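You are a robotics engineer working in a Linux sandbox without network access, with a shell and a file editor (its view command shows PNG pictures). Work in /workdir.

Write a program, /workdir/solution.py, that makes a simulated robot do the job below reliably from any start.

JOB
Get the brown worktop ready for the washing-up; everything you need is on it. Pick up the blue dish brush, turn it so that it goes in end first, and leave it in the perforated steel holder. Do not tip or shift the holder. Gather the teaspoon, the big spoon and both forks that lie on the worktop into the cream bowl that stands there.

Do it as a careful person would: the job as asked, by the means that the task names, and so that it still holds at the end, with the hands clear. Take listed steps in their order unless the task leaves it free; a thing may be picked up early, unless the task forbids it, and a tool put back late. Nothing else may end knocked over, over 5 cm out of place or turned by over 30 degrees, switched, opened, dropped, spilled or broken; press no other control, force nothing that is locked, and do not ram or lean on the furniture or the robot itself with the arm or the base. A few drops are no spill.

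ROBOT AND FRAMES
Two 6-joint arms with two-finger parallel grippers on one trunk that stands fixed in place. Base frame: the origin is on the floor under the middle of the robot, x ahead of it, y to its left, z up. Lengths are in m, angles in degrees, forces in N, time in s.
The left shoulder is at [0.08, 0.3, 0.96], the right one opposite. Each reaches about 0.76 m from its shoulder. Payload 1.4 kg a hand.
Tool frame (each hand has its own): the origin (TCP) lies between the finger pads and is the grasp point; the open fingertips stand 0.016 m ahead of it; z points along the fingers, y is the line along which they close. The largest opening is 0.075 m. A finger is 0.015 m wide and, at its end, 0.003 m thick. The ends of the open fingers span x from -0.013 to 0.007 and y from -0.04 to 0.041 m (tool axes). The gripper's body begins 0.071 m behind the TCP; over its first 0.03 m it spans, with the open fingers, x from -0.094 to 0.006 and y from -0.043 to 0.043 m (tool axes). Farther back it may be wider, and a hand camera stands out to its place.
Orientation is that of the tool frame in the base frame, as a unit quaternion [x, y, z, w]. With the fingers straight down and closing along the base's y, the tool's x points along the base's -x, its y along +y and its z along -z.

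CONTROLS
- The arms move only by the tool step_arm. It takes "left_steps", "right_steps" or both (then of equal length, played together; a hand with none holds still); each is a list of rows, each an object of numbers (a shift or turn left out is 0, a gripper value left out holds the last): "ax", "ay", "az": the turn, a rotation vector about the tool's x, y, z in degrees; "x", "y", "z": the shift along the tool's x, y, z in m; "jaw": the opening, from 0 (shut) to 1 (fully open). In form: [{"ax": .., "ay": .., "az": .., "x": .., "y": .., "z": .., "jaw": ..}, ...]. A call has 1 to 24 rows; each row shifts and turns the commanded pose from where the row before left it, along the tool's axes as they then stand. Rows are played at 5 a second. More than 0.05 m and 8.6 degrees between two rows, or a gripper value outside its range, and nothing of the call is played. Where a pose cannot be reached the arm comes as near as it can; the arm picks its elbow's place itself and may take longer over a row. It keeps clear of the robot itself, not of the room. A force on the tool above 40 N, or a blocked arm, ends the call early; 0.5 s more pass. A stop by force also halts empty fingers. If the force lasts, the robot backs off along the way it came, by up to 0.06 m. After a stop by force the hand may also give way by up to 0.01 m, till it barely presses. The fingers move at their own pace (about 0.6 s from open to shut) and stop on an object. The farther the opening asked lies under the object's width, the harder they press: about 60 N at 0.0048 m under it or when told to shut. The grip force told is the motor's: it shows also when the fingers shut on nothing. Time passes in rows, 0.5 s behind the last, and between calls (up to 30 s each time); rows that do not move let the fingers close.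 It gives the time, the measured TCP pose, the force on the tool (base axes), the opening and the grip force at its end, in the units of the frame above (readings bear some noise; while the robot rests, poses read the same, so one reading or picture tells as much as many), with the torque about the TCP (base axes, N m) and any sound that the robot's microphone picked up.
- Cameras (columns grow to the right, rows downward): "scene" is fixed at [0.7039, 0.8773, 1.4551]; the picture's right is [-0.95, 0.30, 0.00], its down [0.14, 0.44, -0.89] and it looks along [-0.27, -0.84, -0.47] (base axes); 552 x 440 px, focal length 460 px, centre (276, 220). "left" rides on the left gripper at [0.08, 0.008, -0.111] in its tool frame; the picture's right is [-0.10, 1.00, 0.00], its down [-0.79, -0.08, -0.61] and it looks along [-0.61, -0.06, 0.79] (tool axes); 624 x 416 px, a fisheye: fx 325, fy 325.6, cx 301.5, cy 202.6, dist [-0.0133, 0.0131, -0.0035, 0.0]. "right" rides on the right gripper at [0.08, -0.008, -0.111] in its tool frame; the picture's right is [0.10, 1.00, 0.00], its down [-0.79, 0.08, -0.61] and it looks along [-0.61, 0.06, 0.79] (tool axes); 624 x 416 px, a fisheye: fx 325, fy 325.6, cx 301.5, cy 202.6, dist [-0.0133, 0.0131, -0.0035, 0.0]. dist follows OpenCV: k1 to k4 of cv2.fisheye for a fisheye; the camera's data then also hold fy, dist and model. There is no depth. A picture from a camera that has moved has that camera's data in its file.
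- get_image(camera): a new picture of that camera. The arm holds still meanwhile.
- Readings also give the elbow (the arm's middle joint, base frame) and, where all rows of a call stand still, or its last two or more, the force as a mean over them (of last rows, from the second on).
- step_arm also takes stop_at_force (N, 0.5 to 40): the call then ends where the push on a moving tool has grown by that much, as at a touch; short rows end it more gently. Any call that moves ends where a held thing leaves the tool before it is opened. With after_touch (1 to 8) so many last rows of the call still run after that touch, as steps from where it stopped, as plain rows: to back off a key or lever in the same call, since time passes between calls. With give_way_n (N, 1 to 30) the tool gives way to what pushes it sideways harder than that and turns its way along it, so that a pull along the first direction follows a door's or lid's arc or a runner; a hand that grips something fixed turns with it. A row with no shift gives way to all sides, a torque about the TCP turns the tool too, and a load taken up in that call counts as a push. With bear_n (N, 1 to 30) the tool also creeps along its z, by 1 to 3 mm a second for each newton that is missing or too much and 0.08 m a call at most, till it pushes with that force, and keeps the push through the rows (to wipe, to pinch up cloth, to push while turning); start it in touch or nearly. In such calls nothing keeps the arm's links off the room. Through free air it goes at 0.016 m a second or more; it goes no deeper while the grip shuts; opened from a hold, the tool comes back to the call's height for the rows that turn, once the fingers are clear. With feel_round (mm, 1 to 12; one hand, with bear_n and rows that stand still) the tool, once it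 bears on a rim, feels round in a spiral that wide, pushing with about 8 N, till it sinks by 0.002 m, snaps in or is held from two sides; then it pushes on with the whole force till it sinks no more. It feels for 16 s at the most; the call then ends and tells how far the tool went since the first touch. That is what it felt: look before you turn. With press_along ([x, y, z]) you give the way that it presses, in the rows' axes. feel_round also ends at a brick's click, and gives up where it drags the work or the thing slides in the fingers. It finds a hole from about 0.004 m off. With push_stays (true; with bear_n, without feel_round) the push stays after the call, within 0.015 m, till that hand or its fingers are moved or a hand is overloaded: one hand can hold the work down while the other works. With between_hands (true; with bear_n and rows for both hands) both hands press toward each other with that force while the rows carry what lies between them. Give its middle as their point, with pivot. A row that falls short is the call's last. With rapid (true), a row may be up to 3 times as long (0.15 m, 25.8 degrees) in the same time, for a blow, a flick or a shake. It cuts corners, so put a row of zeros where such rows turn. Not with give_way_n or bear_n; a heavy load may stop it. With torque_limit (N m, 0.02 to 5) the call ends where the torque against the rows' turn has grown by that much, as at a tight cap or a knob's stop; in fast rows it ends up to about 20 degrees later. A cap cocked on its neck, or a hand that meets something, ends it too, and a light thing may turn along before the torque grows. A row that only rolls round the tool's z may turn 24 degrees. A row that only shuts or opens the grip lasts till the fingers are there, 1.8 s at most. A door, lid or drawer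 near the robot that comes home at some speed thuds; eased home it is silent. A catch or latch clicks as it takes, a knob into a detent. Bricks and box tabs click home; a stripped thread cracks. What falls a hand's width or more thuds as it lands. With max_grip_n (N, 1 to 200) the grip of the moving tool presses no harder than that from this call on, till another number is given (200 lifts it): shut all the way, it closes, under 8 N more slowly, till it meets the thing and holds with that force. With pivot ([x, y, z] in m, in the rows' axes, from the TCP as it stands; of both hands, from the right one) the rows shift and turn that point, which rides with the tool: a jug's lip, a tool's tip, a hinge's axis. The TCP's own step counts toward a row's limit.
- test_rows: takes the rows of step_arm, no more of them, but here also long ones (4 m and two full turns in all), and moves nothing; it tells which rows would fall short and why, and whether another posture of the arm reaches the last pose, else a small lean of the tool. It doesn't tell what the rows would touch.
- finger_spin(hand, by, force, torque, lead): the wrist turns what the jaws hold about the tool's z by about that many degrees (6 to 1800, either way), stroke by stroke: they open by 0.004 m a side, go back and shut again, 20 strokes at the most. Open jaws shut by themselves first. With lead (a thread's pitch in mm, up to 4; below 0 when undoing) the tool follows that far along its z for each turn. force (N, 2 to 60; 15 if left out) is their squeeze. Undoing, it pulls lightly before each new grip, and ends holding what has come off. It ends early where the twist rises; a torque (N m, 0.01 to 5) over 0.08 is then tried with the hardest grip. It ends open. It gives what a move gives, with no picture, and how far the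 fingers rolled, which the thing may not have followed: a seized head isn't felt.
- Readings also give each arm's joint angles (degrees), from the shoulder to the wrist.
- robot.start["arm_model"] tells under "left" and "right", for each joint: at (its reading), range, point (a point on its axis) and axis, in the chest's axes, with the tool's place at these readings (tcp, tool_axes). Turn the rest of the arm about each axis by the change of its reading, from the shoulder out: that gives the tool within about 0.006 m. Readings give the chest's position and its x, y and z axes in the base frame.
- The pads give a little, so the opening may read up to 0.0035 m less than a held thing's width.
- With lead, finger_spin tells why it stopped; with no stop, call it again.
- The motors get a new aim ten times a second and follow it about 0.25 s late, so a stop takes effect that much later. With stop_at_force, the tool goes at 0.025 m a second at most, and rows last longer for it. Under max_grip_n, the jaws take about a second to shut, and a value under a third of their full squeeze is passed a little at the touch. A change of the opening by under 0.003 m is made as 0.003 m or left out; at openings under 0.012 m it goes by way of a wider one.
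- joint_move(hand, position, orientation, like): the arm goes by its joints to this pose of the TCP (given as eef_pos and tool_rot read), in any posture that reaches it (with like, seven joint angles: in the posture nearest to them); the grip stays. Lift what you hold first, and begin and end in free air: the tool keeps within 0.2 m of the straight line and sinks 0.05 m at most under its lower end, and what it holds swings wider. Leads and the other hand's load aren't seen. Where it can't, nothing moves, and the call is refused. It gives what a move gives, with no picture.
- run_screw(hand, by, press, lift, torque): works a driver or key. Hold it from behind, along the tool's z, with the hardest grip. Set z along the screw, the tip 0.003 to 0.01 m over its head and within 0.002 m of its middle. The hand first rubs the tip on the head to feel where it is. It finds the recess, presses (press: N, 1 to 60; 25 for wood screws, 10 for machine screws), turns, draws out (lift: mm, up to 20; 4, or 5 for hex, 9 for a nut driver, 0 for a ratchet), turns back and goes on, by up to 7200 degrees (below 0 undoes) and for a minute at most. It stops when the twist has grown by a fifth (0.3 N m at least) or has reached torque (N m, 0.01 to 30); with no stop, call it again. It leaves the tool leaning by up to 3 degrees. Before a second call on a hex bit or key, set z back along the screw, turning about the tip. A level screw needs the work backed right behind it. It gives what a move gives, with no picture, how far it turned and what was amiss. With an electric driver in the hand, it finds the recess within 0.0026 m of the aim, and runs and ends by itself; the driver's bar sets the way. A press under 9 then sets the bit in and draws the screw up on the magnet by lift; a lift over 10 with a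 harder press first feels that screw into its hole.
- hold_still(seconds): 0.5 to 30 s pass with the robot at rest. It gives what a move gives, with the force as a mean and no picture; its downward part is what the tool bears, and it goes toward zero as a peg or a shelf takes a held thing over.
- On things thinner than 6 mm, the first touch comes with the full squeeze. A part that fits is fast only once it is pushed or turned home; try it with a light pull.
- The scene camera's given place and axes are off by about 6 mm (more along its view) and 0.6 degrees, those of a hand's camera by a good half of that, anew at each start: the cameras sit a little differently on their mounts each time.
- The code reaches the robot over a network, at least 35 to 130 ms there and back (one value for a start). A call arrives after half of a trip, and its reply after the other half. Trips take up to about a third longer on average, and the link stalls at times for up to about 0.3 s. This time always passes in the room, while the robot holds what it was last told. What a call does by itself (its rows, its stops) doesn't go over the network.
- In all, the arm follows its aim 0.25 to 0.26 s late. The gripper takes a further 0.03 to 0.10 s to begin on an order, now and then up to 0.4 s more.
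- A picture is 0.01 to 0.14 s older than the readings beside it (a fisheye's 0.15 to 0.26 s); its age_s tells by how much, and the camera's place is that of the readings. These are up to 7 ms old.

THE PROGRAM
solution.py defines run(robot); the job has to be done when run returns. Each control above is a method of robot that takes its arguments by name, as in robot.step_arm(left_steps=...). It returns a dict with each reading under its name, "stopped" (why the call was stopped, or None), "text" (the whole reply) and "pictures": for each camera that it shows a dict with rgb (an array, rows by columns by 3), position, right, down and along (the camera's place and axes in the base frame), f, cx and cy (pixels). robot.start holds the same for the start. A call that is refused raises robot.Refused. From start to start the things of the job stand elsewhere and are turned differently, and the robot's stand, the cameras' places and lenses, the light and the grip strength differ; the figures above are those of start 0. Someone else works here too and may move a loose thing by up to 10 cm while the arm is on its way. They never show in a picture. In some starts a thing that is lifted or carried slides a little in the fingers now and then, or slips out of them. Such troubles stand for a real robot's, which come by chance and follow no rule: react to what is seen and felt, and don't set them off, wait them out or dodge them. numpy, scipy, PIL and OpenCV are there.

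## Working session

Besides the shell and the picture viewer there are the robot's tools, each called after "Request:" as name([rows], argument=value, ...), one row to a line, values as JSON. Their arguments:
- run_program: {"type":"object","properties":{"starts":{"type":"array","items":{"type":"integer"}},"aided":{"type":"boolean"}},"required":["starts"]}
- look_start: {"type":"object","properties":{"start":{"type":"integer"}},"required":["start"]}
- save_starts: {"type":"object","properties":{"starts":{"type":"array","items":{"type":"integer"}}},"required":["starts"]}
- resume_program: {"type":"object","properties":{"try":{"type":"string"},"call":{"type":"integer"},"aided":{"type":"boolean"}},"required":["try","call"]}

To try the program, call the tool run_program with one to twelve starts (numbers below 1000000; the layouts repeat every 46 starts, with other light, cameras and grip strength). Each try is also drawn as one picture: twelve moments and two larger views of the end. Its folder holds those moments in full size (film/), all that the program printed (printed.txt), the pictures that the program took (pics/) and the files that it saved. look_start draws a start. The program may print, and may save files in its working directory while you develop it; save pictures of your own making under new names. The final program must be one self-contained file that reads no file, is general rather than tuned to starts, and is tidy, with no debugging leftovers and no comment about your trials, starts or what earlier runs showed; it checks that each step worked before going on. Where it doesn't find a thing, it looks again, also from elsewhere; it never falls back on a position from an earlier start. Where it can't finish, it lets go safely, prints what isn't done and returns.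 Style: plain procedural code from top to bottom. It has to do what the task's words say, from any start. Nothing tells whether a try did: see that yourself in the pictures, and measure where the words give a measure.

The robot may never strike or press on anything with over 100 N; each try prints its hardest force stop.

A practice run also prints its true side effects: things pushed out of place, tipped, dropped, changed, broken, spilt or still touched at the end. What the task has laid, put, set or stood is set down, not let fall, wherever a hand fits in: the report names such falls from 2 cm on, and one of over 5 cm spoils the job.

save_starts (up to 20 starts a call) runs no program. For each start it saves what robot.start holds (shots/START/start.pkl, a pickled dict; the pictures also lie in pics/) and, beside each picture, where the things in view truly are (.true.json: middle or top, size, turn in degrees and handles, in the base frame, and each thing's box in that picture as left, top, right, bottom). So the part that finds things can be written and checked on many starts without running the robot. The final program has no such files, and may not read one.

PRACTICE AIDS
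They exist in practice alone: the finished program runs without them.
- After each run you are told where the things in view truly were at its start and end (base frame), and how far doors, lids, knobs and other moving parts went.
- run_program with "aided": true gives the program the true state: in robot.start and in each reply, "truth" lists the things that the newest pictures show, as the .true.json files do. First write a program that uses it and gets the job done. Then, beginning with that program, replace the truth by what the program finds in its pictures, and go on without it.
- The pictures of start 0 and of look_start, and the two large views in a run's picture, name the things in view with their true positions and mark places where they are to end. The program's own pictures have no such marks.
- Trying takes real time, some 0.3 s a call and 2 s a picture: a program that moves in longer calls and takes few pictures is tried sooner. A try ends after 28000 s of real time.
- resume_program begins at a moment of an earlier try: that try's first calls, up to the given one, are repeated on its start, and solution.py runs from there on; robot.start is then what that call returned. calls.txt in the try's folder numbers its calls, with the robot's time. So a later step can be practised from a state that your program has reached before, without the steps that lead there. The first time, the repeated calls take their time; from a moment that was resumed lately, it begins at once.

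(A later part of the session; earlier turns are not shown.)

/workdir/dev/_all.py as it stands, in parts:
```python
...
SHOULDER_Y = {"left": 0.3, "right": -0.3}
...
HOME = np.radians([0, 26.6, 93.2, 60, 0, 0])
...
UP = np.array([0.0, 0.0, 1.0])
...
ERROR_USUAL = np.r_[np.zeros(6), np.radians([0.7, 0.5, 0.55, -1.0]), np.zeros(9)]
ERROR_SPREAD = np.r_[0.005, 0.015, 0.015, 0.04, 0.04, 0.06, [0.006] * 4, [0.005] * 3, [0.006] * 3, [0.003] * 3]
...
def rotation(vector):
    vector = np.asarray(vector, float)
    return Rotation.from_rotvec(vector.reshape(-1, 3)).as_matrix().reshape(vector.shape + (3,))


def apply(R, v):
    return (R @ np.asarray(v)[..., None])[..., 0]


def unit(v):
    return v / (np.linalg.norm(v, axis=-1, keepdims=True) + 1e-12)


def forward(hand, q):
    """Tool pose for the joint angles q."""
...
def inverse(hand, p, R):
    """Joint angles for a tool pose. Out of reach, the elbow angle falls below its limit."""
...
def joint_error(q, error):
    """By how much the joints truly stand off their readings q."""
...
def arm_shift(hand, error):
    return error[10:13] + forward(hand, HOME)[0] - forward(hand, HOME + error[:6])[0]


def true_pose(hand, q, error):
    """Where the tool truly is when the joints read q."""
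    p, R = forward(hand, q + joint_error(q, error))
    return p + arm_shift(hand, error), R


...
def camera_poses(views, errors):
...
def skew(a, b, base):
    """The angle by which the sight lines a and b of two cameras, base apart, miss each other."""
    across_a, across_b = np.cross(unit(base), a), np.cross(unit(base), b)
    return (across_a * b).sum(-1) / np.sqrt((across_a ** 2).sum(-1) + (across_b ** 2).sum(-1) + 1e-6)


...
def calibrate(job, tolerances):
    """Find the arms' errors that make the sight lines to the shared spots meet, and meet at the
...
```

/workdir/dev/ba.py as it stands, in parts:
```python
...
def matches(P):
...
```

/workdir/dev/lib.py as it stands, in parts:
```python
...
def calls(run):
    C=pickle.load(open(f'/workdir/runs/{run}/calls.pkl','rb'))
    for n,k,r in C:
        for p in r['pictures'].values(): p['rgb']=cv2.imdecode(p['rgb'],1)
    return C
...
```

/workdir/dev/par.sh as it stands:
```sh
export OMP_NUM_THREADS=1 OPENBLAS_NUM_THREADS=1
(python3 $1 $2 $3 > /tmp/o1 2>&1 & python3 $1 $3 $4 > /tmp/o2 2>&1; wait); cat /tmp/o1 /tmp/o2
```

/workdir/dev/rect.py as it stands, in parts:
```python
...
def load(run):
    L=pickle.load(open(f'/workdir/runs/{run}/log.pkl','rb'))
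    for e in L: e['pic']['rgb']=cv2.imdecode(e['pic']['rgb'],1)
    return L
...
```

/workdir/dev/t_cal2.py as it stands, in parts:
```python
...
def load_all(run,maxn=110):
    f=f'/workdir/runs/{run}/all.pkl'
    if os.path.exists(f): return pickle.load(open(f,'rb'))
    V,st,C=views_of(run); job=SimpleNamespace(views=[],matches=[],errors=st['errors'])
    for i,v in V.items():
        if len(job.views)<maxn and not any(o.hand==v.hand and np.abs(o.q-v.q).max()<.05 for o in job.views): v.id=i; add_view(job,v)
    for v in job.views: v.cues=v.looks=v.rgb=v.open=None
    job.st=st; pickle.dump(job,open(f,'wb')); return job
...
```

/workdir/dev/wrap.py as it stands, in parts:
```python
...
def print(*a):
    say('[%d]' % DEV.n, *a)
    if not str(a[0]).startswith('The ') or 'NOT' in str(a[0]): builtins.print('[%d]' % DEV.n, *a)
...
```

View /workdir/view/a.png

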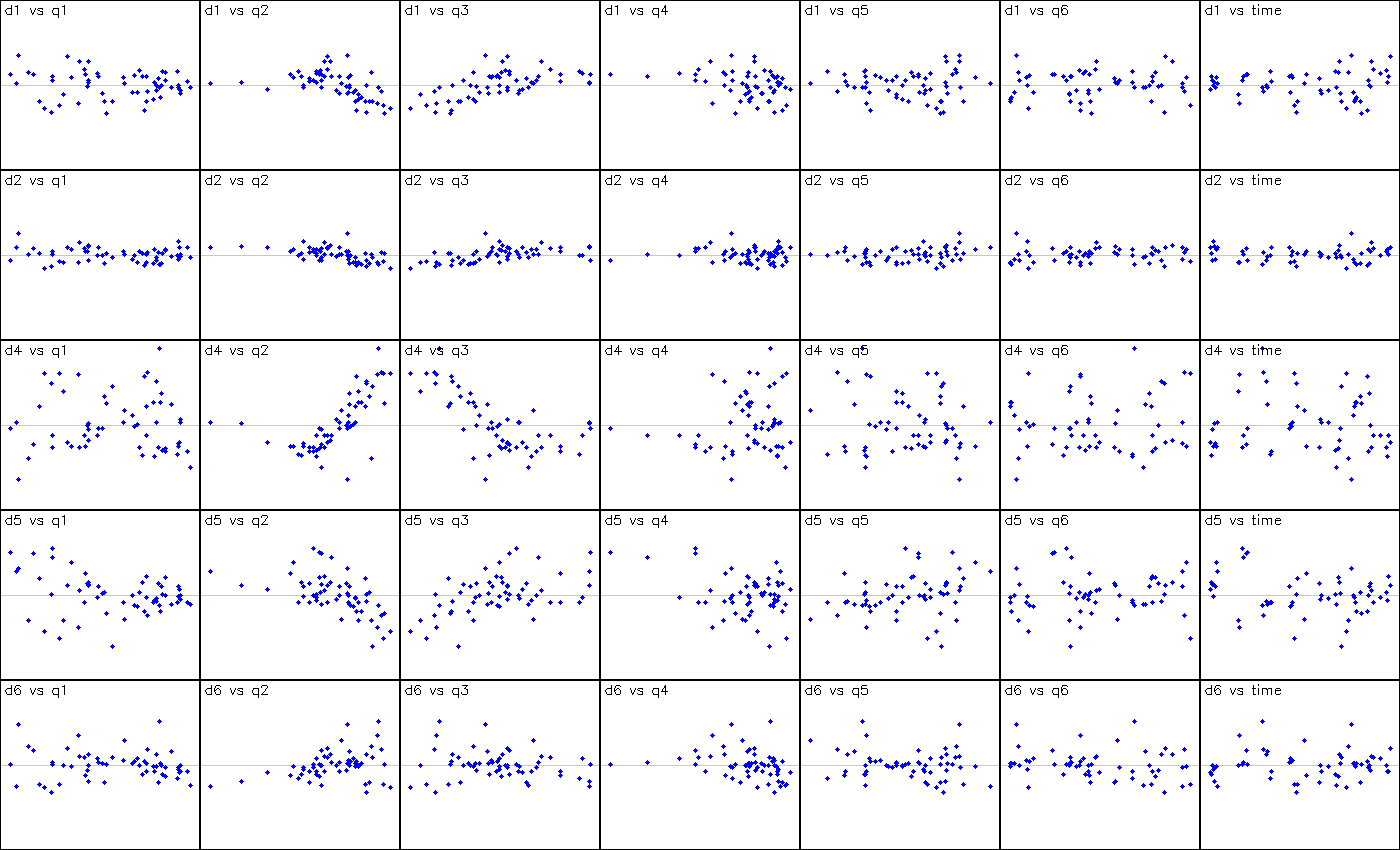

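```bash
cd /workdir/dev && cat > t_cal8.py <<'E'
from lib import *
from t_cal2 import load_all
G=dict(lever=[.5],pos_p=[.03]*9,pos_R=[.01]*9,rot_p=[.05]*9,sin2=[.01]*12,tool=[.02]*3+[.01]*3,cross=[.01]*8)
def solve(run,job,extra):
    f,s,a,b=map(np.array,zip(*job.matches)); k=np.random.default_rng(0).permutation(len(f))[:12000]; f,s,a,b=f[k],s[k],a[k],b[k]; n=len(job.views)
    Q=np.array([v.q for v in job.views]); H=np.array([v.hand=='right' for v in job.views])*1
    MA=np.array([v.mount_axes for v in job.views]); MP=np.array([v.mount_place for v in job.views])
    xs=np.concatenate([G[g] for g in extra]+[[]]); spread=np.tile(np.r_[ERROR_SPREAD,xs],2); usual=np.tile(np.r_[ERROR_USUAL,0*xs],2)
    def parts(e):
        o={g:np.zeros(len(G[g])) for g in G}; i=19
        for g in extra: o[g]=e[i:i+len(G[g])]; i+=len(G[g])
        return o
    def res(x):
        E=x.reshape(2,-1); A=np.zeros((n,3,3)); P=np.zeros((n,3))
        for k,h in enumerate(SHOULDER_Y):
            e=E[k]; X=parts(e); o=H==k; q0=Q[o]; q=q0+joint_error(q0,e)+np.sin(2*q0)*X['sin2'][:6]+np.cos(2*q0)*X['sin2'][6:]
            p,R=forward(h,q); p=p+arm_shift(h,e); p0,R0=forward(h,q0); dp=p0-forward(h,HOME)[0]
            p=p+X['lever']*(p0-p)+dp@X['pos_p'].reshape(3,3)+(R0[:,:,2]+UP)@X['pos_R'].reshape(3,3)
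            R=rotation(dp@X['rot_p'].reshape(3,3))@R
            A[o]=R@rotation(e[13:16])@MA[o]; P[o]=p+apply(R,MP[o]+e[16:19])
        return skew(apply(A[f],a),apply(A[s],b),P[s]-P[f])
    x=np.concatenate([np.r_[e,0*xs] for e in job.errors.values()])
    for tol in [.03,.02,.01,.01,.007,.005,.005,.004,.003,.003,.002,.002]:
        r=res(x)/tol; J=np.transpose([(res(x+d)/tol-r)/1e-4 for d in np.diag(spread)*1e-4]); W=J.T/(1+r**2)**2
        x=x-spread*np.linalg.solve(W@J+np.eye(len(x)),W@r+(x-usual)/spread)
    r=np.abs(res(x)); print(run,extra,'inl LL %.2f RR %.2f LR %.2f'%tuple(np.mean(r[m]<.003) for m in ((H[f]+H[s]==0),(H[f]+H[s]==2),(H[f]+H[s]==1))))
    for e in x.reshape(2,-1)[:1+(run!='011_start3')]: print('    ',np.degrees(e[:6]),e[16:19]*1e3,e[19:]*100)
for run in ['011_start3','011_start1','011_start0'][int(sys.argv[1]):int(sys.argv[2])]:
    job=load_all(run)
    for ex in ([['lever'],['pos_p'],['pos_R'],['rot_p'],['sin2']] if run=='011_start3' else [['lever']]): solve(run,job,ex)
E
time sh par.sh t_cal8.py 0 1 3
```

```text
011_start3 ['lever'] inl LL 0.25 RR 0.42 LR 0.29
     [ 0.31  1.18 -1.45  6.2  -0.35 -0.36] [11.02  1.32 -8.18] [-2.69]
011_start3 ['pos_p'] inl LL 0.27 RR 0.43 LR 0.30
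     [ 0.35  0.22 -2.13  6.9  -0.47 -0.27] [ 8.13  1.59 -4.6 ] [-5.04 -0.95  1.69  1.23 -2.93 -1.4   1.17  0.46 -2.63]
011_start3 ['pos_R'] inl LL 0.25 RR 0.44 LR 0.30
     [ 0.11  2.13 -2.1   6.15 -0.37 -0.67] [10.25  1.54 -0.98] [-0.56  0.53  0.12 -0.05 -0.85 -0.35  0.44  0.45 -0.86]
011_start3 ['rot_p'] inl LL 0.26 RR 0.43 LR 0.29
     [ 0.24  1.46 -1.83  6.27 -0.34 -0.26] [10.82  1.36 -6.7 ] [-1.52 -0.63 -3.43  0.7  -1.06 -2.87  1.77 -1.4   0.98]
011_start3 ['sin2'] inl LL 0.28 RR 0.43 LR 0.33
     [ 0.34  2.38 -1.3   5.67 -0.29 -0.34] [10.62  1.01 -7.67] [ 0.18 -0.26 -0.29 -0.37  0.41  0.31 -0.33 -0.24  0.99  0.26 -0.04  0.19]
011_start1 ['lever'] inl LL 0.45 RR 0.51 LR 0.33
     [ 0.09 -0.2   1.08 -0.36 -0.53 -1.47] [ 3.81 -2.71  0.44] [10.23]
     [ 0.22 -0.21 -0.45  2.89 -0.68  0.72] [ 5.08 -2.46  0.93] [7.37]
011_start0 ['lever'] inl LL 0.40 RR 0.42 LR 0.30
     [ 0.43  0.46  0.35  2.15 -2.55  4.28] [-1.43 -3.14  0.39] [-5.27]
     [-0.13  0.19  0.51  2.41  0.18 -1.22] [-2.45  1.2   1.44] [-6.06]
real	0m10.993s
user	0m14.490s
sys	0m0.161s
```

```bash
cd /workdir/dev && cat > t_slide.py <<'E'
from lib import *
for run in sys.argv[1:]:
    C=pickle.load(open(f'/workdir/runs/{run}/calls.pkl','rb')); E=pickle.load(open(f'/workdir/runs/{run}/state.pkl','rb'))['errors']; cur=None; now=None
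    for i,(n,k,r) in enumerate(C):
        if n!='get_image': now=r
        h=[h for h in SHOULDER_Y if .0015<now[h+'_finger_gap']<.0195 and now[h+'_grasp_force']>30]
        if not h:
            if cur: print(run[4:],cur[0],' '.join(cur[1])); cur=None
            continue
        h=h[0]; p,R=true_pose(h,inverse(h,np.array(now[h+'_eef_pos']),Rotation.from_quat(now[h+'_tool_rot']).as_matrix()),E[h])
        T=[t for t in r.get('truth') or [] if t['name'] in('fork','spoon','teaspoon','dish brush') and 'centre' in t and np.linalg.norm(t['centre']-p)<.09]
        if not T: continue
        t=min(T,key=lambda t:np.linalg.norm(t['centre']-p)); c=(t['centre']-p)@R*1e3; ax=unit(np.array(t['centre'])-t['handles'][0])@R
        s='%.0f,%.0f,%.0f/%.0f°'%(*c,np.degrees(np.arcsin(ax[2])))
        if cur is None: cur=[f"{t['name'][:5]} {h[0]} {i}",[],None]
        key=np.r_[c,np.degrees(np.arcsin(ax[2]))]
        if cur[2] is None or np.abs(key-cur[2]).max()>4: cur[1].append(f'[{i}] {s} g{now[h+"_finger_gap"]*1e3:.0f}'); cur[2]=key
E
python3 t_slide.py 011_start3 011_start1 011_start0 009_start1 009_start3 | cut -c1-230; grep -h -A0 'STOP\|SOUND' ../runs/011_*/log.txt | cut -c1-150 | head
```

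```text
start3 spoon r 80 [80] -6,50,16/18° g17 [81] -52,1,24/-26° g17 [82] -47,0,24/-27° g17
start3 teasp r 144 [144] 4,1,6/6° g5 [171] 1,3,2/2° g2 [178] -0,-0,3/10° g2 [181] -2,-4,2/29° g2 [182] -5,-4,3/35° g2 [183] 4,11,4/35° g2 [187] 3,6,4/36° g2 [189] -0,2,3/36° g2
start3 spoon r 256 [256] 10,-2,-4/36° g5
start3 fork l 310 [310] 4,1,1/-9° g6 [312] 15,14,-2/-6° g6 [320] 9,-2,4/-5° g6 [323] 5,-2,1/-6° g6
start3 fork l 362 [362] 14,-0,-2/5° g6 [363] 18,2,-2/7° g6 [364] 18,11,-6/6° g6 [373] 11,6,-6/9° g6 [375] 8,-1,-3/8° g6
start3 fork l 418 [418] 8,-9,8/-42° g5 [419] 9,-7,9/-32° g5
start3 fork l 448 [448] -13,-0,16/-46° g5 [452] -14,4,16/-43° g5 [458] -13,-3,16/-43° g5
start3 fork l 498 [498] -12,-2,16/-46° g5
start1 teasp r 341 [341] -13,-2,11/-14° g5 [353] -10,2,11/-15° g4 [365] -15,-2,12/-13° g4
start1 spoon r 400 [400] -11,2,13/39° g7 [402] -6,0,14/39° g7
start1 fork l 474 [474] 4,1,4/-2° g6 [502] 7,0,6/2° g6
start1 fork l 539 [539] -8,-0,4/-9° g6
start0 dish  r 73 [73] 53,2,-17/28° g17 [74] 57,-1,-10/22° g17 [75] 43,4,-11/22° g17 [94] 43,8,-10/22° g17
start0 teasp r 122 [122] -7,2,10/-1° g5 [124] -2,2,10/-0° g5 [132] -4,6,10/-2° g5 [137] -7,-0,8/-2° g5 [141] -7,-1,6/7° g5
start0 spoon r 232 [232] 19,1,10/5° g6
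start0 fork l 321 [321] -8,-3,12/-47° g6 [324] -3,-7,13/-47° g6 [331] -9,-0,13/-48° g6 [338] -8,5,12/-44° g6
start0 fork r 448 [448] -5,3,2/-33° g6 [450] -9,1,-0/-33° g6 [451] -10,-5,1/-34° g6 [474] -9,-1,1/-31° g6 [477] -10,4,1/-30° g6
start0 fork r 565 [565] -3,5,14/-39° g5 [566] 1,2,15/-28° g5 [567] -6,2,17/-21° g5 [577] -8,2,13/-21° g5 [582] -10,4,14/-29° g5
start0 fork r 659 [659] -4,4,10/-28° g6 [660] -4,4,13/-20° g6 [672] -8,1,12/-16° g6 [676] -10,4,9/-21° g6 [678] -9,3,8/-27° g6
start0 fork l 823 [823] 4,-1,8/14° g7
start1 dish  r 72 [72] 56,3,12/6° g17 [82] 54,7,13/6° g17 [86] 53,3,15/7° g17
start3 dish  r 70 [70] -50,-1,22/-22° g16 [72] -40,-1,33/-31° g16
start3 teasp l 101 [101] 6,-4,6/33° g2 [102] 8,-4,4/27° g2 [104] 11,-9,7/27° g2 [106] 7,-12,6/28° g2 [107] 2,-5,8/25° g2
start3 spoon r 128 [128] 9,1,4/35° g5
   STOP call 420 stopped in row 5 (left hand): the held thing left the tool; the commanded pose is now the measured one
--
   STOP call 500 stopped in row 6 (left hand): the held thing left the tool; the commanded pose is now the measured one
```

```bash
cd /workdir/dev && cat > t_cal9.py <<'E'
from lib import *
from t_cal2 import load_all
import lib
def compensate(h,e,at=HOME):
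    e=e.copy(); pitch=e[1:4].sum(); yaw=e[4]
    for _ in range(8):
        def f(d): q=e[:6].copy(); q[:3]=d; q[3]=pitch-d[1]-d[2]; return forward(h,at+q)[0]-forward(h,at)[0]
        d=e[:3].copy(); J=np.transpose([(f(d+1e-5*u)-f(d))/1e-5 for u in np.eye(3)]); d-=np.linalg.solve(J,f(d)); e[:3]=d; e[3]=pitch-d[1]-d[2]
    e[10:13]=0; e[16:19]=0; return e
for run in ['011_start3','011_start1','011_start0'][int(sys.argv[1]):int(sys.argv[2])]:
    job=load_all(run); k=np.random.default_rng(0).permutation(len(job.matches))[:15000]; job.matches=[job.matches[i] for i in k]; e0=job.errors
    f,s,a,b=map(np.array,zip(*job.matches)); H=np.array([v.hand=='right' for v in job.views])*1
    ERROR_SPREAD[:3]=.05
    for name,e in ('as is',e0),('compensated',{h:compensate(h,e0[h]) for h in e0}):
        job.errors=e; calibrate(job,[.02,.01,.01,.007,.005,.005,.005,.004,.004,.004,.004,.004,.004])
        A,P=camera_poses(job.views,job.errors); r=np.abs(skew(apply(A[f],a),apply(A[s],b),P[s]-P[f]))
        print(run,name,'inl LL %.2f RR %.2f LR %.2f'%tuple(np.mean(r[m]<.003) for m in ((H[f]+H[s]==0),(H[f]+H[s]==2),(H[f]+H[s]==1))))
        for h in e: print('    ',np.degrees(e[h][:6]),'->',np.degrees(job.errors[h][:10]),job.errors[h][10:13]*1e3,job.errors[h][16:]*1e3)
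E
time sh par.sh t_cal9.py 0 1 3
```

```text
011_start3 as is inl LL 0.25 RR 0.42 LR 0.28
     [ 0.21 -0.7   0.94  5.1  -0.77 -0.35] -> [-0.28  1.13 -1.42  6.25 -0.37 -0.31  1.42 -0.98  0.46 -0.16] [-0.37  4.35  2.29] [11.12  1.26 -8.61]
     [-0.25 -0.75  0.14  1.12  1.52  2.44] -> [-0.98  0.64 -0.91  0.76  1.49  2.4   0.14  0.3   0.16 -0.3 ] [ 0.37 -4.35 -2.29] [ 4.27 -0.69 -2.51]
011_start3 compensated inl LL 0.24 RR 0.43 LR 0.27
     [ 0.43  5.08 -6.57  6.82 -0.77 -0.35] -> [-0.13  3.8  -4.69  7.02 -0.28 -0.39  0.98 -0.75  0.4  -0.12] [-0.26  5.18  1.99] [ 9.69  1.25 -8.31]
     [-1.07  0.47 -0.58  0.63  1.52  2.44] -> [-0.76  0.93 -1.14  0.77  1.48  2.39  0.1   0.34  0.23 -0.38] [ 0.26 -5.18 -1.99] [ 4.21 -0.76 -1.57]
011_start1 as is inl LL 0.45 RR 0.50 LR 0.35
     [-0.05 -0.43  0.43  0.44 -0.28 -1.4 ] -> [-0.19 -0.33  1.22 -0.32 -0.54 -1.46  0.69 -0.09  0.25 -0.32] [-0.06  0.47 -2.13] [ 3.94 -2.62  0.03]
     [ 0.02 -0.26 -0.24  2.69 -0.5   0.68] -> [-0.01 -0.09 -0.37  2.93 -0.7   0.72  0.69  0.4   0.57 -0.69] [ 0.06 -0.47  2.13] [ 5.05 -2.55  1.03]
011_start1 compensated inl LL 0.45 RR 0.50 LR 0.35
     [ 0.32  0.41 -0.53  0.56 -0.28 -1.4 ] -> [-0.17 -0.3   1.15 -0.28 -0.54 -1.47  0.68 -0.06  0.24 -0.32] [-0.04  0.55 -2.03] [ 3.82 -2.62  0.1 ]
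     [ 0.16  2.06 -2.67  2.8  -0.5   0.68] -> [ 0.03 -0.05 -0.4   2.93 -0.7   0.72  0.68  0.41  0.57 -0.69] [ 0.04 -0.55  2.03] [ 5.08 -2.55  1.03]
011_start0 as is inl LL 0.39 RR 0.41 LR 0.30
     [ 0.55  0.02  0.45  2.17 -2.89  4.59] -> [ 0.43  0.4   0.28  2.16 -2.55  4.3   0.54  0.55  0.23 -0.45] [0.08 0.99 0.29] [-1.01 -3.06  0.51]
     [-0.53 -0.64  0.16  3.55  0.27 -1.32] -> [-0.16  0.06  0.58  2.41  0.19 -1.25  0.61 -0.01  0.65 -0.66] [-0.08 -0.99 -0.29] [-2.1   1.24  1.32]
011_start0 compensated inl LL 0.39 RR 0.42 LR 0.30
     [ 0.83  2.46 -3.17  3.35 -2.89  4.59] -> [ 0.46  0.48  0.16  2.2  -2.52  4.33  0.53  0.57  0.28 -0.43] [0.1  0.89 0.41] [-1.2  -2.82  0.21]
     [ 0.04  2.9  -3.76  3.93  0.27 -1.32] -> [-0.12  0.14  0.53  2.39  0.2  -1.24  0.59  0.02  0.65 -0.66] [-0.1  -0.89 -0.41] [-2.11  1.25  1.3 ]
real	0m12.170s
user	0m18.015s
sys	0m0.206s
```

```bash
cd /workdir && wc -l src/*.py dev/*.py && cat src/a_arm.py src/b_cam.py
```

```text
   111 src/a_arm.py
   139 src/b_cam.py
   317 src/c_see.py
   277 src/d_plan.py
   159 src/e_move.py
   301 src/f_job.py
  1304 dev/_all.py
    54 dev/ba.py
    54 dev/ba2.py
    31 dev/ba3.py
    80 dev/base.py
    19 dev/boxfit.py
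     5 dev/build.py
    14 dev/cam.py
     9 dev/cat.py
    11 dev/handview.py
    68 dev/lib.py
    67 dev/mock.py
    10 dev/mont.py
    17 dev/ov.py
    29 dev/pick_views.py
     7 dev/pics.py
    29 dev/rect.py
    44 dev/search.py
    30 dev/shape.py
    12 dev/t5.py
    18 dev/t_bowl.py
    12 dev/t_cal.py
    23 dev/t_cal2.py
    34 dev/t_cal3.py
    16 dev/t_cal4.py
    17 dev/t_cal5.py
    29 dev/t_cal6.py
    10 dev/t_cal7.py
    30 dev/t_cal8.py
    18 dev/t_cal9.py
    16 dev/t_cue.py
    10 dev/t_find.py
     5 dev/t_find2.py
    17 dev/t_fric.py
    16 dev/t_mask.py
    10 dev/t_mos.py
    12 dev/t_ov.py
     8 dev/t_plan.py
     8 dev/t_plan2.py
    12 dev/t_plan3.py
     7 dev/t_plan4.py
    19 dev/t_shape.py
    17 dev/t_slide.py
    14 dev/t_top.py
    19 dev/t_track.py
    12 dev/tab.py
    53 dev/wrap.py
  3660 total
"""Stand the dish brush in the steel holder, then gather the cutlery into the bowl.

The arms read their own pose some degrees off, so the program first looks round with both hand
cameras and works out those errors from the pictures. It then finds the things by fitting their
outlines to the pictures, and looks again before every grasp and every release.
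"""
from itertools import combinations, product
from types import SimpleNamespace

import cv2
import numpy as np
from scipy.spatial.transform import Rotation

# ---------------------------------------------------------------- the arms

SHOULDER_Y = {"left": 0.3, "right": -0.3}
UPPER_ARM, FOREARM, FOREARM_RISE = 0.264, np.hypot(0.245, 0.06), np.arctan2(0.06, 0.245)
WRIST_LINK = 0.074
WRIST_TO_TCP = np.array([0.044, 0.0, 0.1663])
JOINT_LOW = np.radians([-100, -88, 22, -88, -88, -118])
JOINT_HIGH = np.radians([100, 118, 175, 88, 88, 118])
HOME = np.radians([0, 26.6, 93.2, 60, 0, 0])
FINGERS_DOWN = np.diag([-1.0, 1.0, -1.0])
FULL_GAP = 0.075
UP = np.array([0.0, 0.0, 1.0])

# An arm's errors: joint offsets (6), sag of four joints, shift of the arm (3),
# turn (3) and shift (3) of the camera on its mount.
ERROR_USUAL = np.r_[np.zeros(6), np.radians([0.7, 0.5, 0.55, -1.0]), np.zeros(9)]
ERROR_SPREAD = np.r_[0.005, 0.015, 0.015, 0.04, 0.04, 0.06, [0.006] * 4, [0.005] * 3, [0.006] * 3, [0.003] * 3]


def turn(axis, angle):
    """Rotation matrices about the x, y or z axis."""
    i = "xyz".index(axis)
    j, k = (i + 1) % 3, (i + 2) % 3
    R = np.zeros(np.shape(angle) + (3, 3))
    R[..., i, i] = 1
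    R[..., j, j] = R[..., k, k] = np.cos(angle)
    R[..., k, j] = np.sin(angle)
    R[..., j, k] = -np.sin(angle)
    return R


def rotation(vector):
    vector = np.asarray(vector, float)
    return Rotation.from_rotvec(vector.reshape(-1, 3)).as_matrix().reshape(vector.shape + (3,))


def apply(R, v):
    return (R @ np.asarray(v)[..., None])[..., 0]


def unit(v):
    return v / (np.linalg.norm(v, axis=-1, keepdims=True) + 1e-12)


def forward(hand, q):
    """Tool pose for the joint angles q."""
    fore = q[..., 1] + q[..., 2] - np.pi / 2 - FOREARM_RISE
    pitch = q[..., 1] + q[..., 2] + q[..., 3] - np.pi
    out = 0.02 + UPPER_ARM * np.sin(q[..., 1]) + FOREARM * np.cos(fore) - WRIST_LINK * np.sin(pitch)
    rise = UPPER_ARM * np.cos(q[..., 1]) - FOREARM * np.sin(fore) - WRIST_LINK * np.cos(pitch)
    wrist = np.stack([0.06 + out * np.cos(q[..., 0]), SHOULDER_Y[hand] + out * np.sin(q[..., 0]), 0.96 + rise], -1)
    R = turn("z", q[..., 0]) @ turn("y", pitch) @ turn("x", q[..., 4]) @ FINGERS_DOWN @ turn("z", q[..., 5])
    return wrist + R @ WRIST_TO_TCP, R


def inverse(hand, p, R):
    """Joint angles for a tool pose. Out of reach, the elbow angle falls below its limit."""
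    wrist = p - R @ WRIST_TO_TCP - [0.06, SHOULDER_Y[hand], 0.96]
    swing = np.arctan2(wrist[..., 1], wrist[..., 0])
    M = turn("z", -swing) @ R
    pitch = np.arctan2(-M[..., 0, 2], -M[..., 2, 2])
    out = np.hypot(wrist[..., 0], wrist[..., 1]) - 0.02 + WRIST_LINK * np.sin(pitch)
    rise = wrist[..., 2] + WRIST_LINK * np.cos(pitch)
    cosine = (out ** 2 + rise ** 2 - UPPER_ARM ** 2 - FOREARM ** 2) / (2 * UPPER_ARM * FOREARM)
    bend = np.arccos(np.clip(cosine, -1, 1))
    shoulder = np.arctan2(out, rise) - np.arctan2(FOREARM * np.sin(bend), UPPER_ARM + FOREARM * np.cos(bend))
    elbow = bend + FOREARM_RISE - 3 * np.maximum(cosine - 1, 0)
    return np.stack([swing, shoulder, elbow, pitch + np.pi - shoulder - elbow,
                     np.arcsin(np.clip(M[..., 1, 2], -1, 1)), np.arctan2(M[..., 1, 0], M[..., 1, 1])], -1)


def joint_error(q, error):
    """By how much the joints truly stand off their readings q."""
    fore = q[..., 1] + q[..., 2] - np.pi / 2 - FOREARM_RISE
    pitch = q[..., 1] + q[..., 2] + q[..., 3] - np.pi
    wrist = -np.sin(pitch) * (0.5 + 0.5 * np.cos(q[..., 4]))
    elbow = 0.4 * wrist + 0.7 * np.cos(fore)
    load = np.stack([0 * fore, 0.5 * elbow + 0.7 * np.sin(q[..., 1]), elbow, wrist,
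                     np.cos(pitch) * np.sin(q[..., 4]), 0 * fore], -1)
    return error[:6] + load * np.r_[0, error[6:10], 0]


def arm_shift(hand, error):
    return error[10:13] + forward(hand, HOME)[0] - forward(hand, HOME + error[:6])[0]


def true_pose(hand, q, error):
    """Where the tool truly is when the joints read q."""
    p, R = forward(hand, q + joint_error(q, error))
    return p + arm_shift(hand, error), R


def joints_for(hand, p, R, error):
    """What the joints have to read for the tool to be truly at this pose."""
    q = inverse(hand, p - arm_shift(hand, error), R)
    return q - joint_error(q - error[:6], error)


# ---------------------------------------------------------------- pictures and the arms' errors

TABLE_Z = 0.848


def pixels(view, local):
    """Where points given in the camera's axes show in its fisheye picture."""
    off_axis = np.hypot(local[..., 0], local[..., 1]) + 1e-9
    angle = np.arctan2(off_axis, local[..., 2])
    scale = angle * np.polyval(np.float32(view.lens), angle * angle) / off_axis
    return local[..., :2] * scale[..., None] * np.float32(view.focus) + np.float32(view.centre)


def sight_lines(view, uv):
    """The directions, in the camera's axes, in which these pixels look."""
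    flat = (uv - view.centre) / view.focus
    angle = bent = np.linalg.norm(flat, axis=1)
    for _ in range(5):
        angle = bent / np.polyval(view.lens, angle * angle)
    return np.c_[unit(flat) * np.sin(angle)[:, None], np.cos(angle)]


def project(view, points):
    return pixels(view, np.float32((points - view.place) @ view.axes))


def cues_at(view, points):
    """A view's cues at a table of points in the room; NaN where they don't show."""
    return cv2.remap(view.cues, project(view, points), None, cv2.INTER_LINEAR, borderValue=(np.nan,) * 4)


def make_view(hand, picture, reading):
    p = np.array(reading[hand + "_eef_pos"])
    R = Rotation.from_quat(reading[hand + "_tool_rot"]).as_matrix()
    view = SimpleNamespace(
        hand=hand, q=inverse(hand, p, R), rgb=picture["rgb"],
        mount_axes=R.T @ np.transpose([picture["right"], picture["down"], picture["along"]]),
        mount_place=R.T @ (picture["position"] - p), lens=np.r_[picture["dist"][::-1], 1],
        focus=np.array([picture["f"], picture["fy"]]), centre=np.array([picture["cx"], picture["cy"]]))
    view.open = outside_gripper(view, reading[hand + "_finger_gap"])
    view.cues = colour_cues(view)
    grey = cv2.cvtColor(np.uint8(255 * (view.rgb / 255) ** 0.6), cv2.COLOR_RGB2GRAY)
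    spots, looks = cv2.SIFT_create(1500, contrastThreshold=0.015).detectAndCompute(grey, np.uint8(view.open))
    looks = looks if len(spots) else np.zeros((0, 128), np.float32)
    view.spots = sight_lines(view, np.reshape([spot.pt for spot in spots], (-1, 2)))
    view.looks = np.sqrt(looks / (looks.sum(1, keepdims=True) + 1e-9))
    return view


def outside_gripper(view, gap):
    """The pixels that show the room, not the camera's own gripper or the lens's dark corners."""
    finger = np.array([[8, -2, 19], [8, 6, 19], [7, 27, -45], [7, 24, -70], [7, -3, -70], [-94, -3, -50]]) / 1000
    finger[:, 1] += gap / 2
    body = np.array([[8, -50, -62], [8, 0, -64], [8, 50, -62], [20, 40, -110], [20, -40, -110]]) / 1000
    mask = np.zeros(view.rgb.shape[:2], np.uint8)
    cv2.circle(mask, np.int32(view.centre), int(1.04 * view.focus[0]), 1, -1)
    for part in finger, finger * [1, -1, 1], body:
        cv2.fillConvexPoly(mask, cv2.convexHull(np.int32(pixels(view, (part - view.mount_place) @ view.mount_axes))), 0)
    return mask > 0


def colour_cues(view):
    """Three layers in which the things stand out: what isn't the worktop's brown, what is blue, and what is light."""
    red, green, blue = cv2.split(cv2.GaussianBlur(np.float32(view.rgb), (0, 0), 0.7))
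    brown = view.open & (red > 1.2 * green + 2) & (red > 1.1 * blue) & (blue > 0.7 * green)
    usual = np.median(green[brown] / red[brown]) if brown.sum() > 500 else 0.65
    cues = np.dstack([np.clip((green - usual * red) / (red + 20), -0.05, 0.35) / 0.12,
                      np.clip((blue - np.maximum(green, red)) / (blue + 20), -0.05, 0.3) / 0.15,
                      np.log(green + 10) / 0.4])
    return np.float32(np.where(view.open[..., None], cues, np.nan))


def camera_poses(views, errors):
    axes, places = np.zeros((len(views), 3, 3)), np.zeros((len(views), 3))
    for hand, error in errors.items():
        own = [i for i, view in enumerate(views) if view.hand == hand]
        if own:
            p, R = true_pose(hand, np.array([views[i].q for i in own]), error)
            axes[own] = R @ rotation(error[13:16]) @ [views[i].mount_axes for i in own]
            places[own] = p + apply(R, np.array([views[i].mount_place for i in own]) + error[16:19])
    return axes, places


def skew(a, b, base):
    """The angle by which the sight lines a and b of two cameras, base apart, miss each other."""
    across_a, across_b = np.cross(unit(base), a), np.cross(unit(base), b)
    return (across_a * b).sum(-1) / np.sqrt((across_a ** 2).sum(-1) + (across_b ** 2).sum(-1) + 1e-6)


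def add_view(job, view):
    """Keep a view, with the spots that it shares with the earlier ones."""
    (view.axes,), (view.place,) = camera_poses([view], job.errors)
    for i, other in enumerate(job.views):
        if min(len(view.spots), len(other.spots)) < 10 or np.linalg.norm(view.place - other.place) < 0.03:
            continue
        alike = other.looks @ view.looks.T
        best = alike.argmax(1)
        second, first = np.partition(alike, -2, axis=1)[:, -2:].T
        sure = (1 - first < 0.64 * (1 - second)) & (alike.argmax(0)[best] == np.arange(len(best)))
        a, b = other.spots[sure], view.spots[best[sure]]
        fits = np.abs(skew(a @ other.axes.T, b @ view.axes.T, view.place - other.place)) < 0.15
        if fits.sum() >= 10:
            job.matches += [(i, len(job.views), *pair) for pair in zip(a[fits], b[fits])][:60]
    job.views.append(view)


def calibrate(job, tolerances):
    """Find the arms' errors that make the sight lines to the shared spots meet, and meet at the
    worktop's height for those on the worktop. Gives the share of spots that agree."""
    first, second, spot_a, spot_b = map(np.array, zip(*job.matches))
    usual, spread = np.tile(ERROR_USUAL, 2), np.tile(ERROR_SPREAD, 2)

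    def misses(x):
        axes, places = camera_poses(job.views, dict(zip(SHOULDER_Y, x.reshape(2, -1))))
        a, b = apply(axes[first], spot_a), apply(axes[second], spot_b)
        base, normal = places[second] - places[first], np.cross(a, b)
        spots = places[first] + a * ((np.cross(base, b) * normal).sum(1) / (normal ** 2).sum(1))[:, None]
        return skew(a, b, base), spots, np.linalg.norm(normal, axis=1)

    x = np.concatenate(list(job.errors.values()))
    for tolerance in tolerances:
        miss, spots, parallax = misses(x)
        on_top = ((np.abs(miss) < 0.003) & (parallax > 0.2) & (tolerance < 0.004)
                  & (np.abs(spots - [0.56, 0.1, TABLE_Z]) < [0.22, 0.6, 0.02]).all(1))

        def residuals(x):
            miss, spots, _ = misses(x)
            return np.r_[miss, (spots[on_top, 2] - TABLE_Z) * 0.5] / tolerance

        r = residuals(x)
        J = np.transpose([(residuals(x + d) - r) / 1e-4 for d in np.diag(spread) * 1e-4])
        weighted = J.T / (1 + r ** 2) ** 2
        x = x - spread * np.linalg.solve(weighted @ J + np.eye(len(x)), weighted @ r + (x - usual) / spread)
    job.errors = dict(zip(SHOULDER_Y, x.reshape(2, -1)))
    for view, axes, place in zip(job.views, *camera_poses(job.views, job.errors)):
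        view.axes, view.place = axes, place
    return np.mean(np.abs(misses(x)[0]) < 0.003)
```

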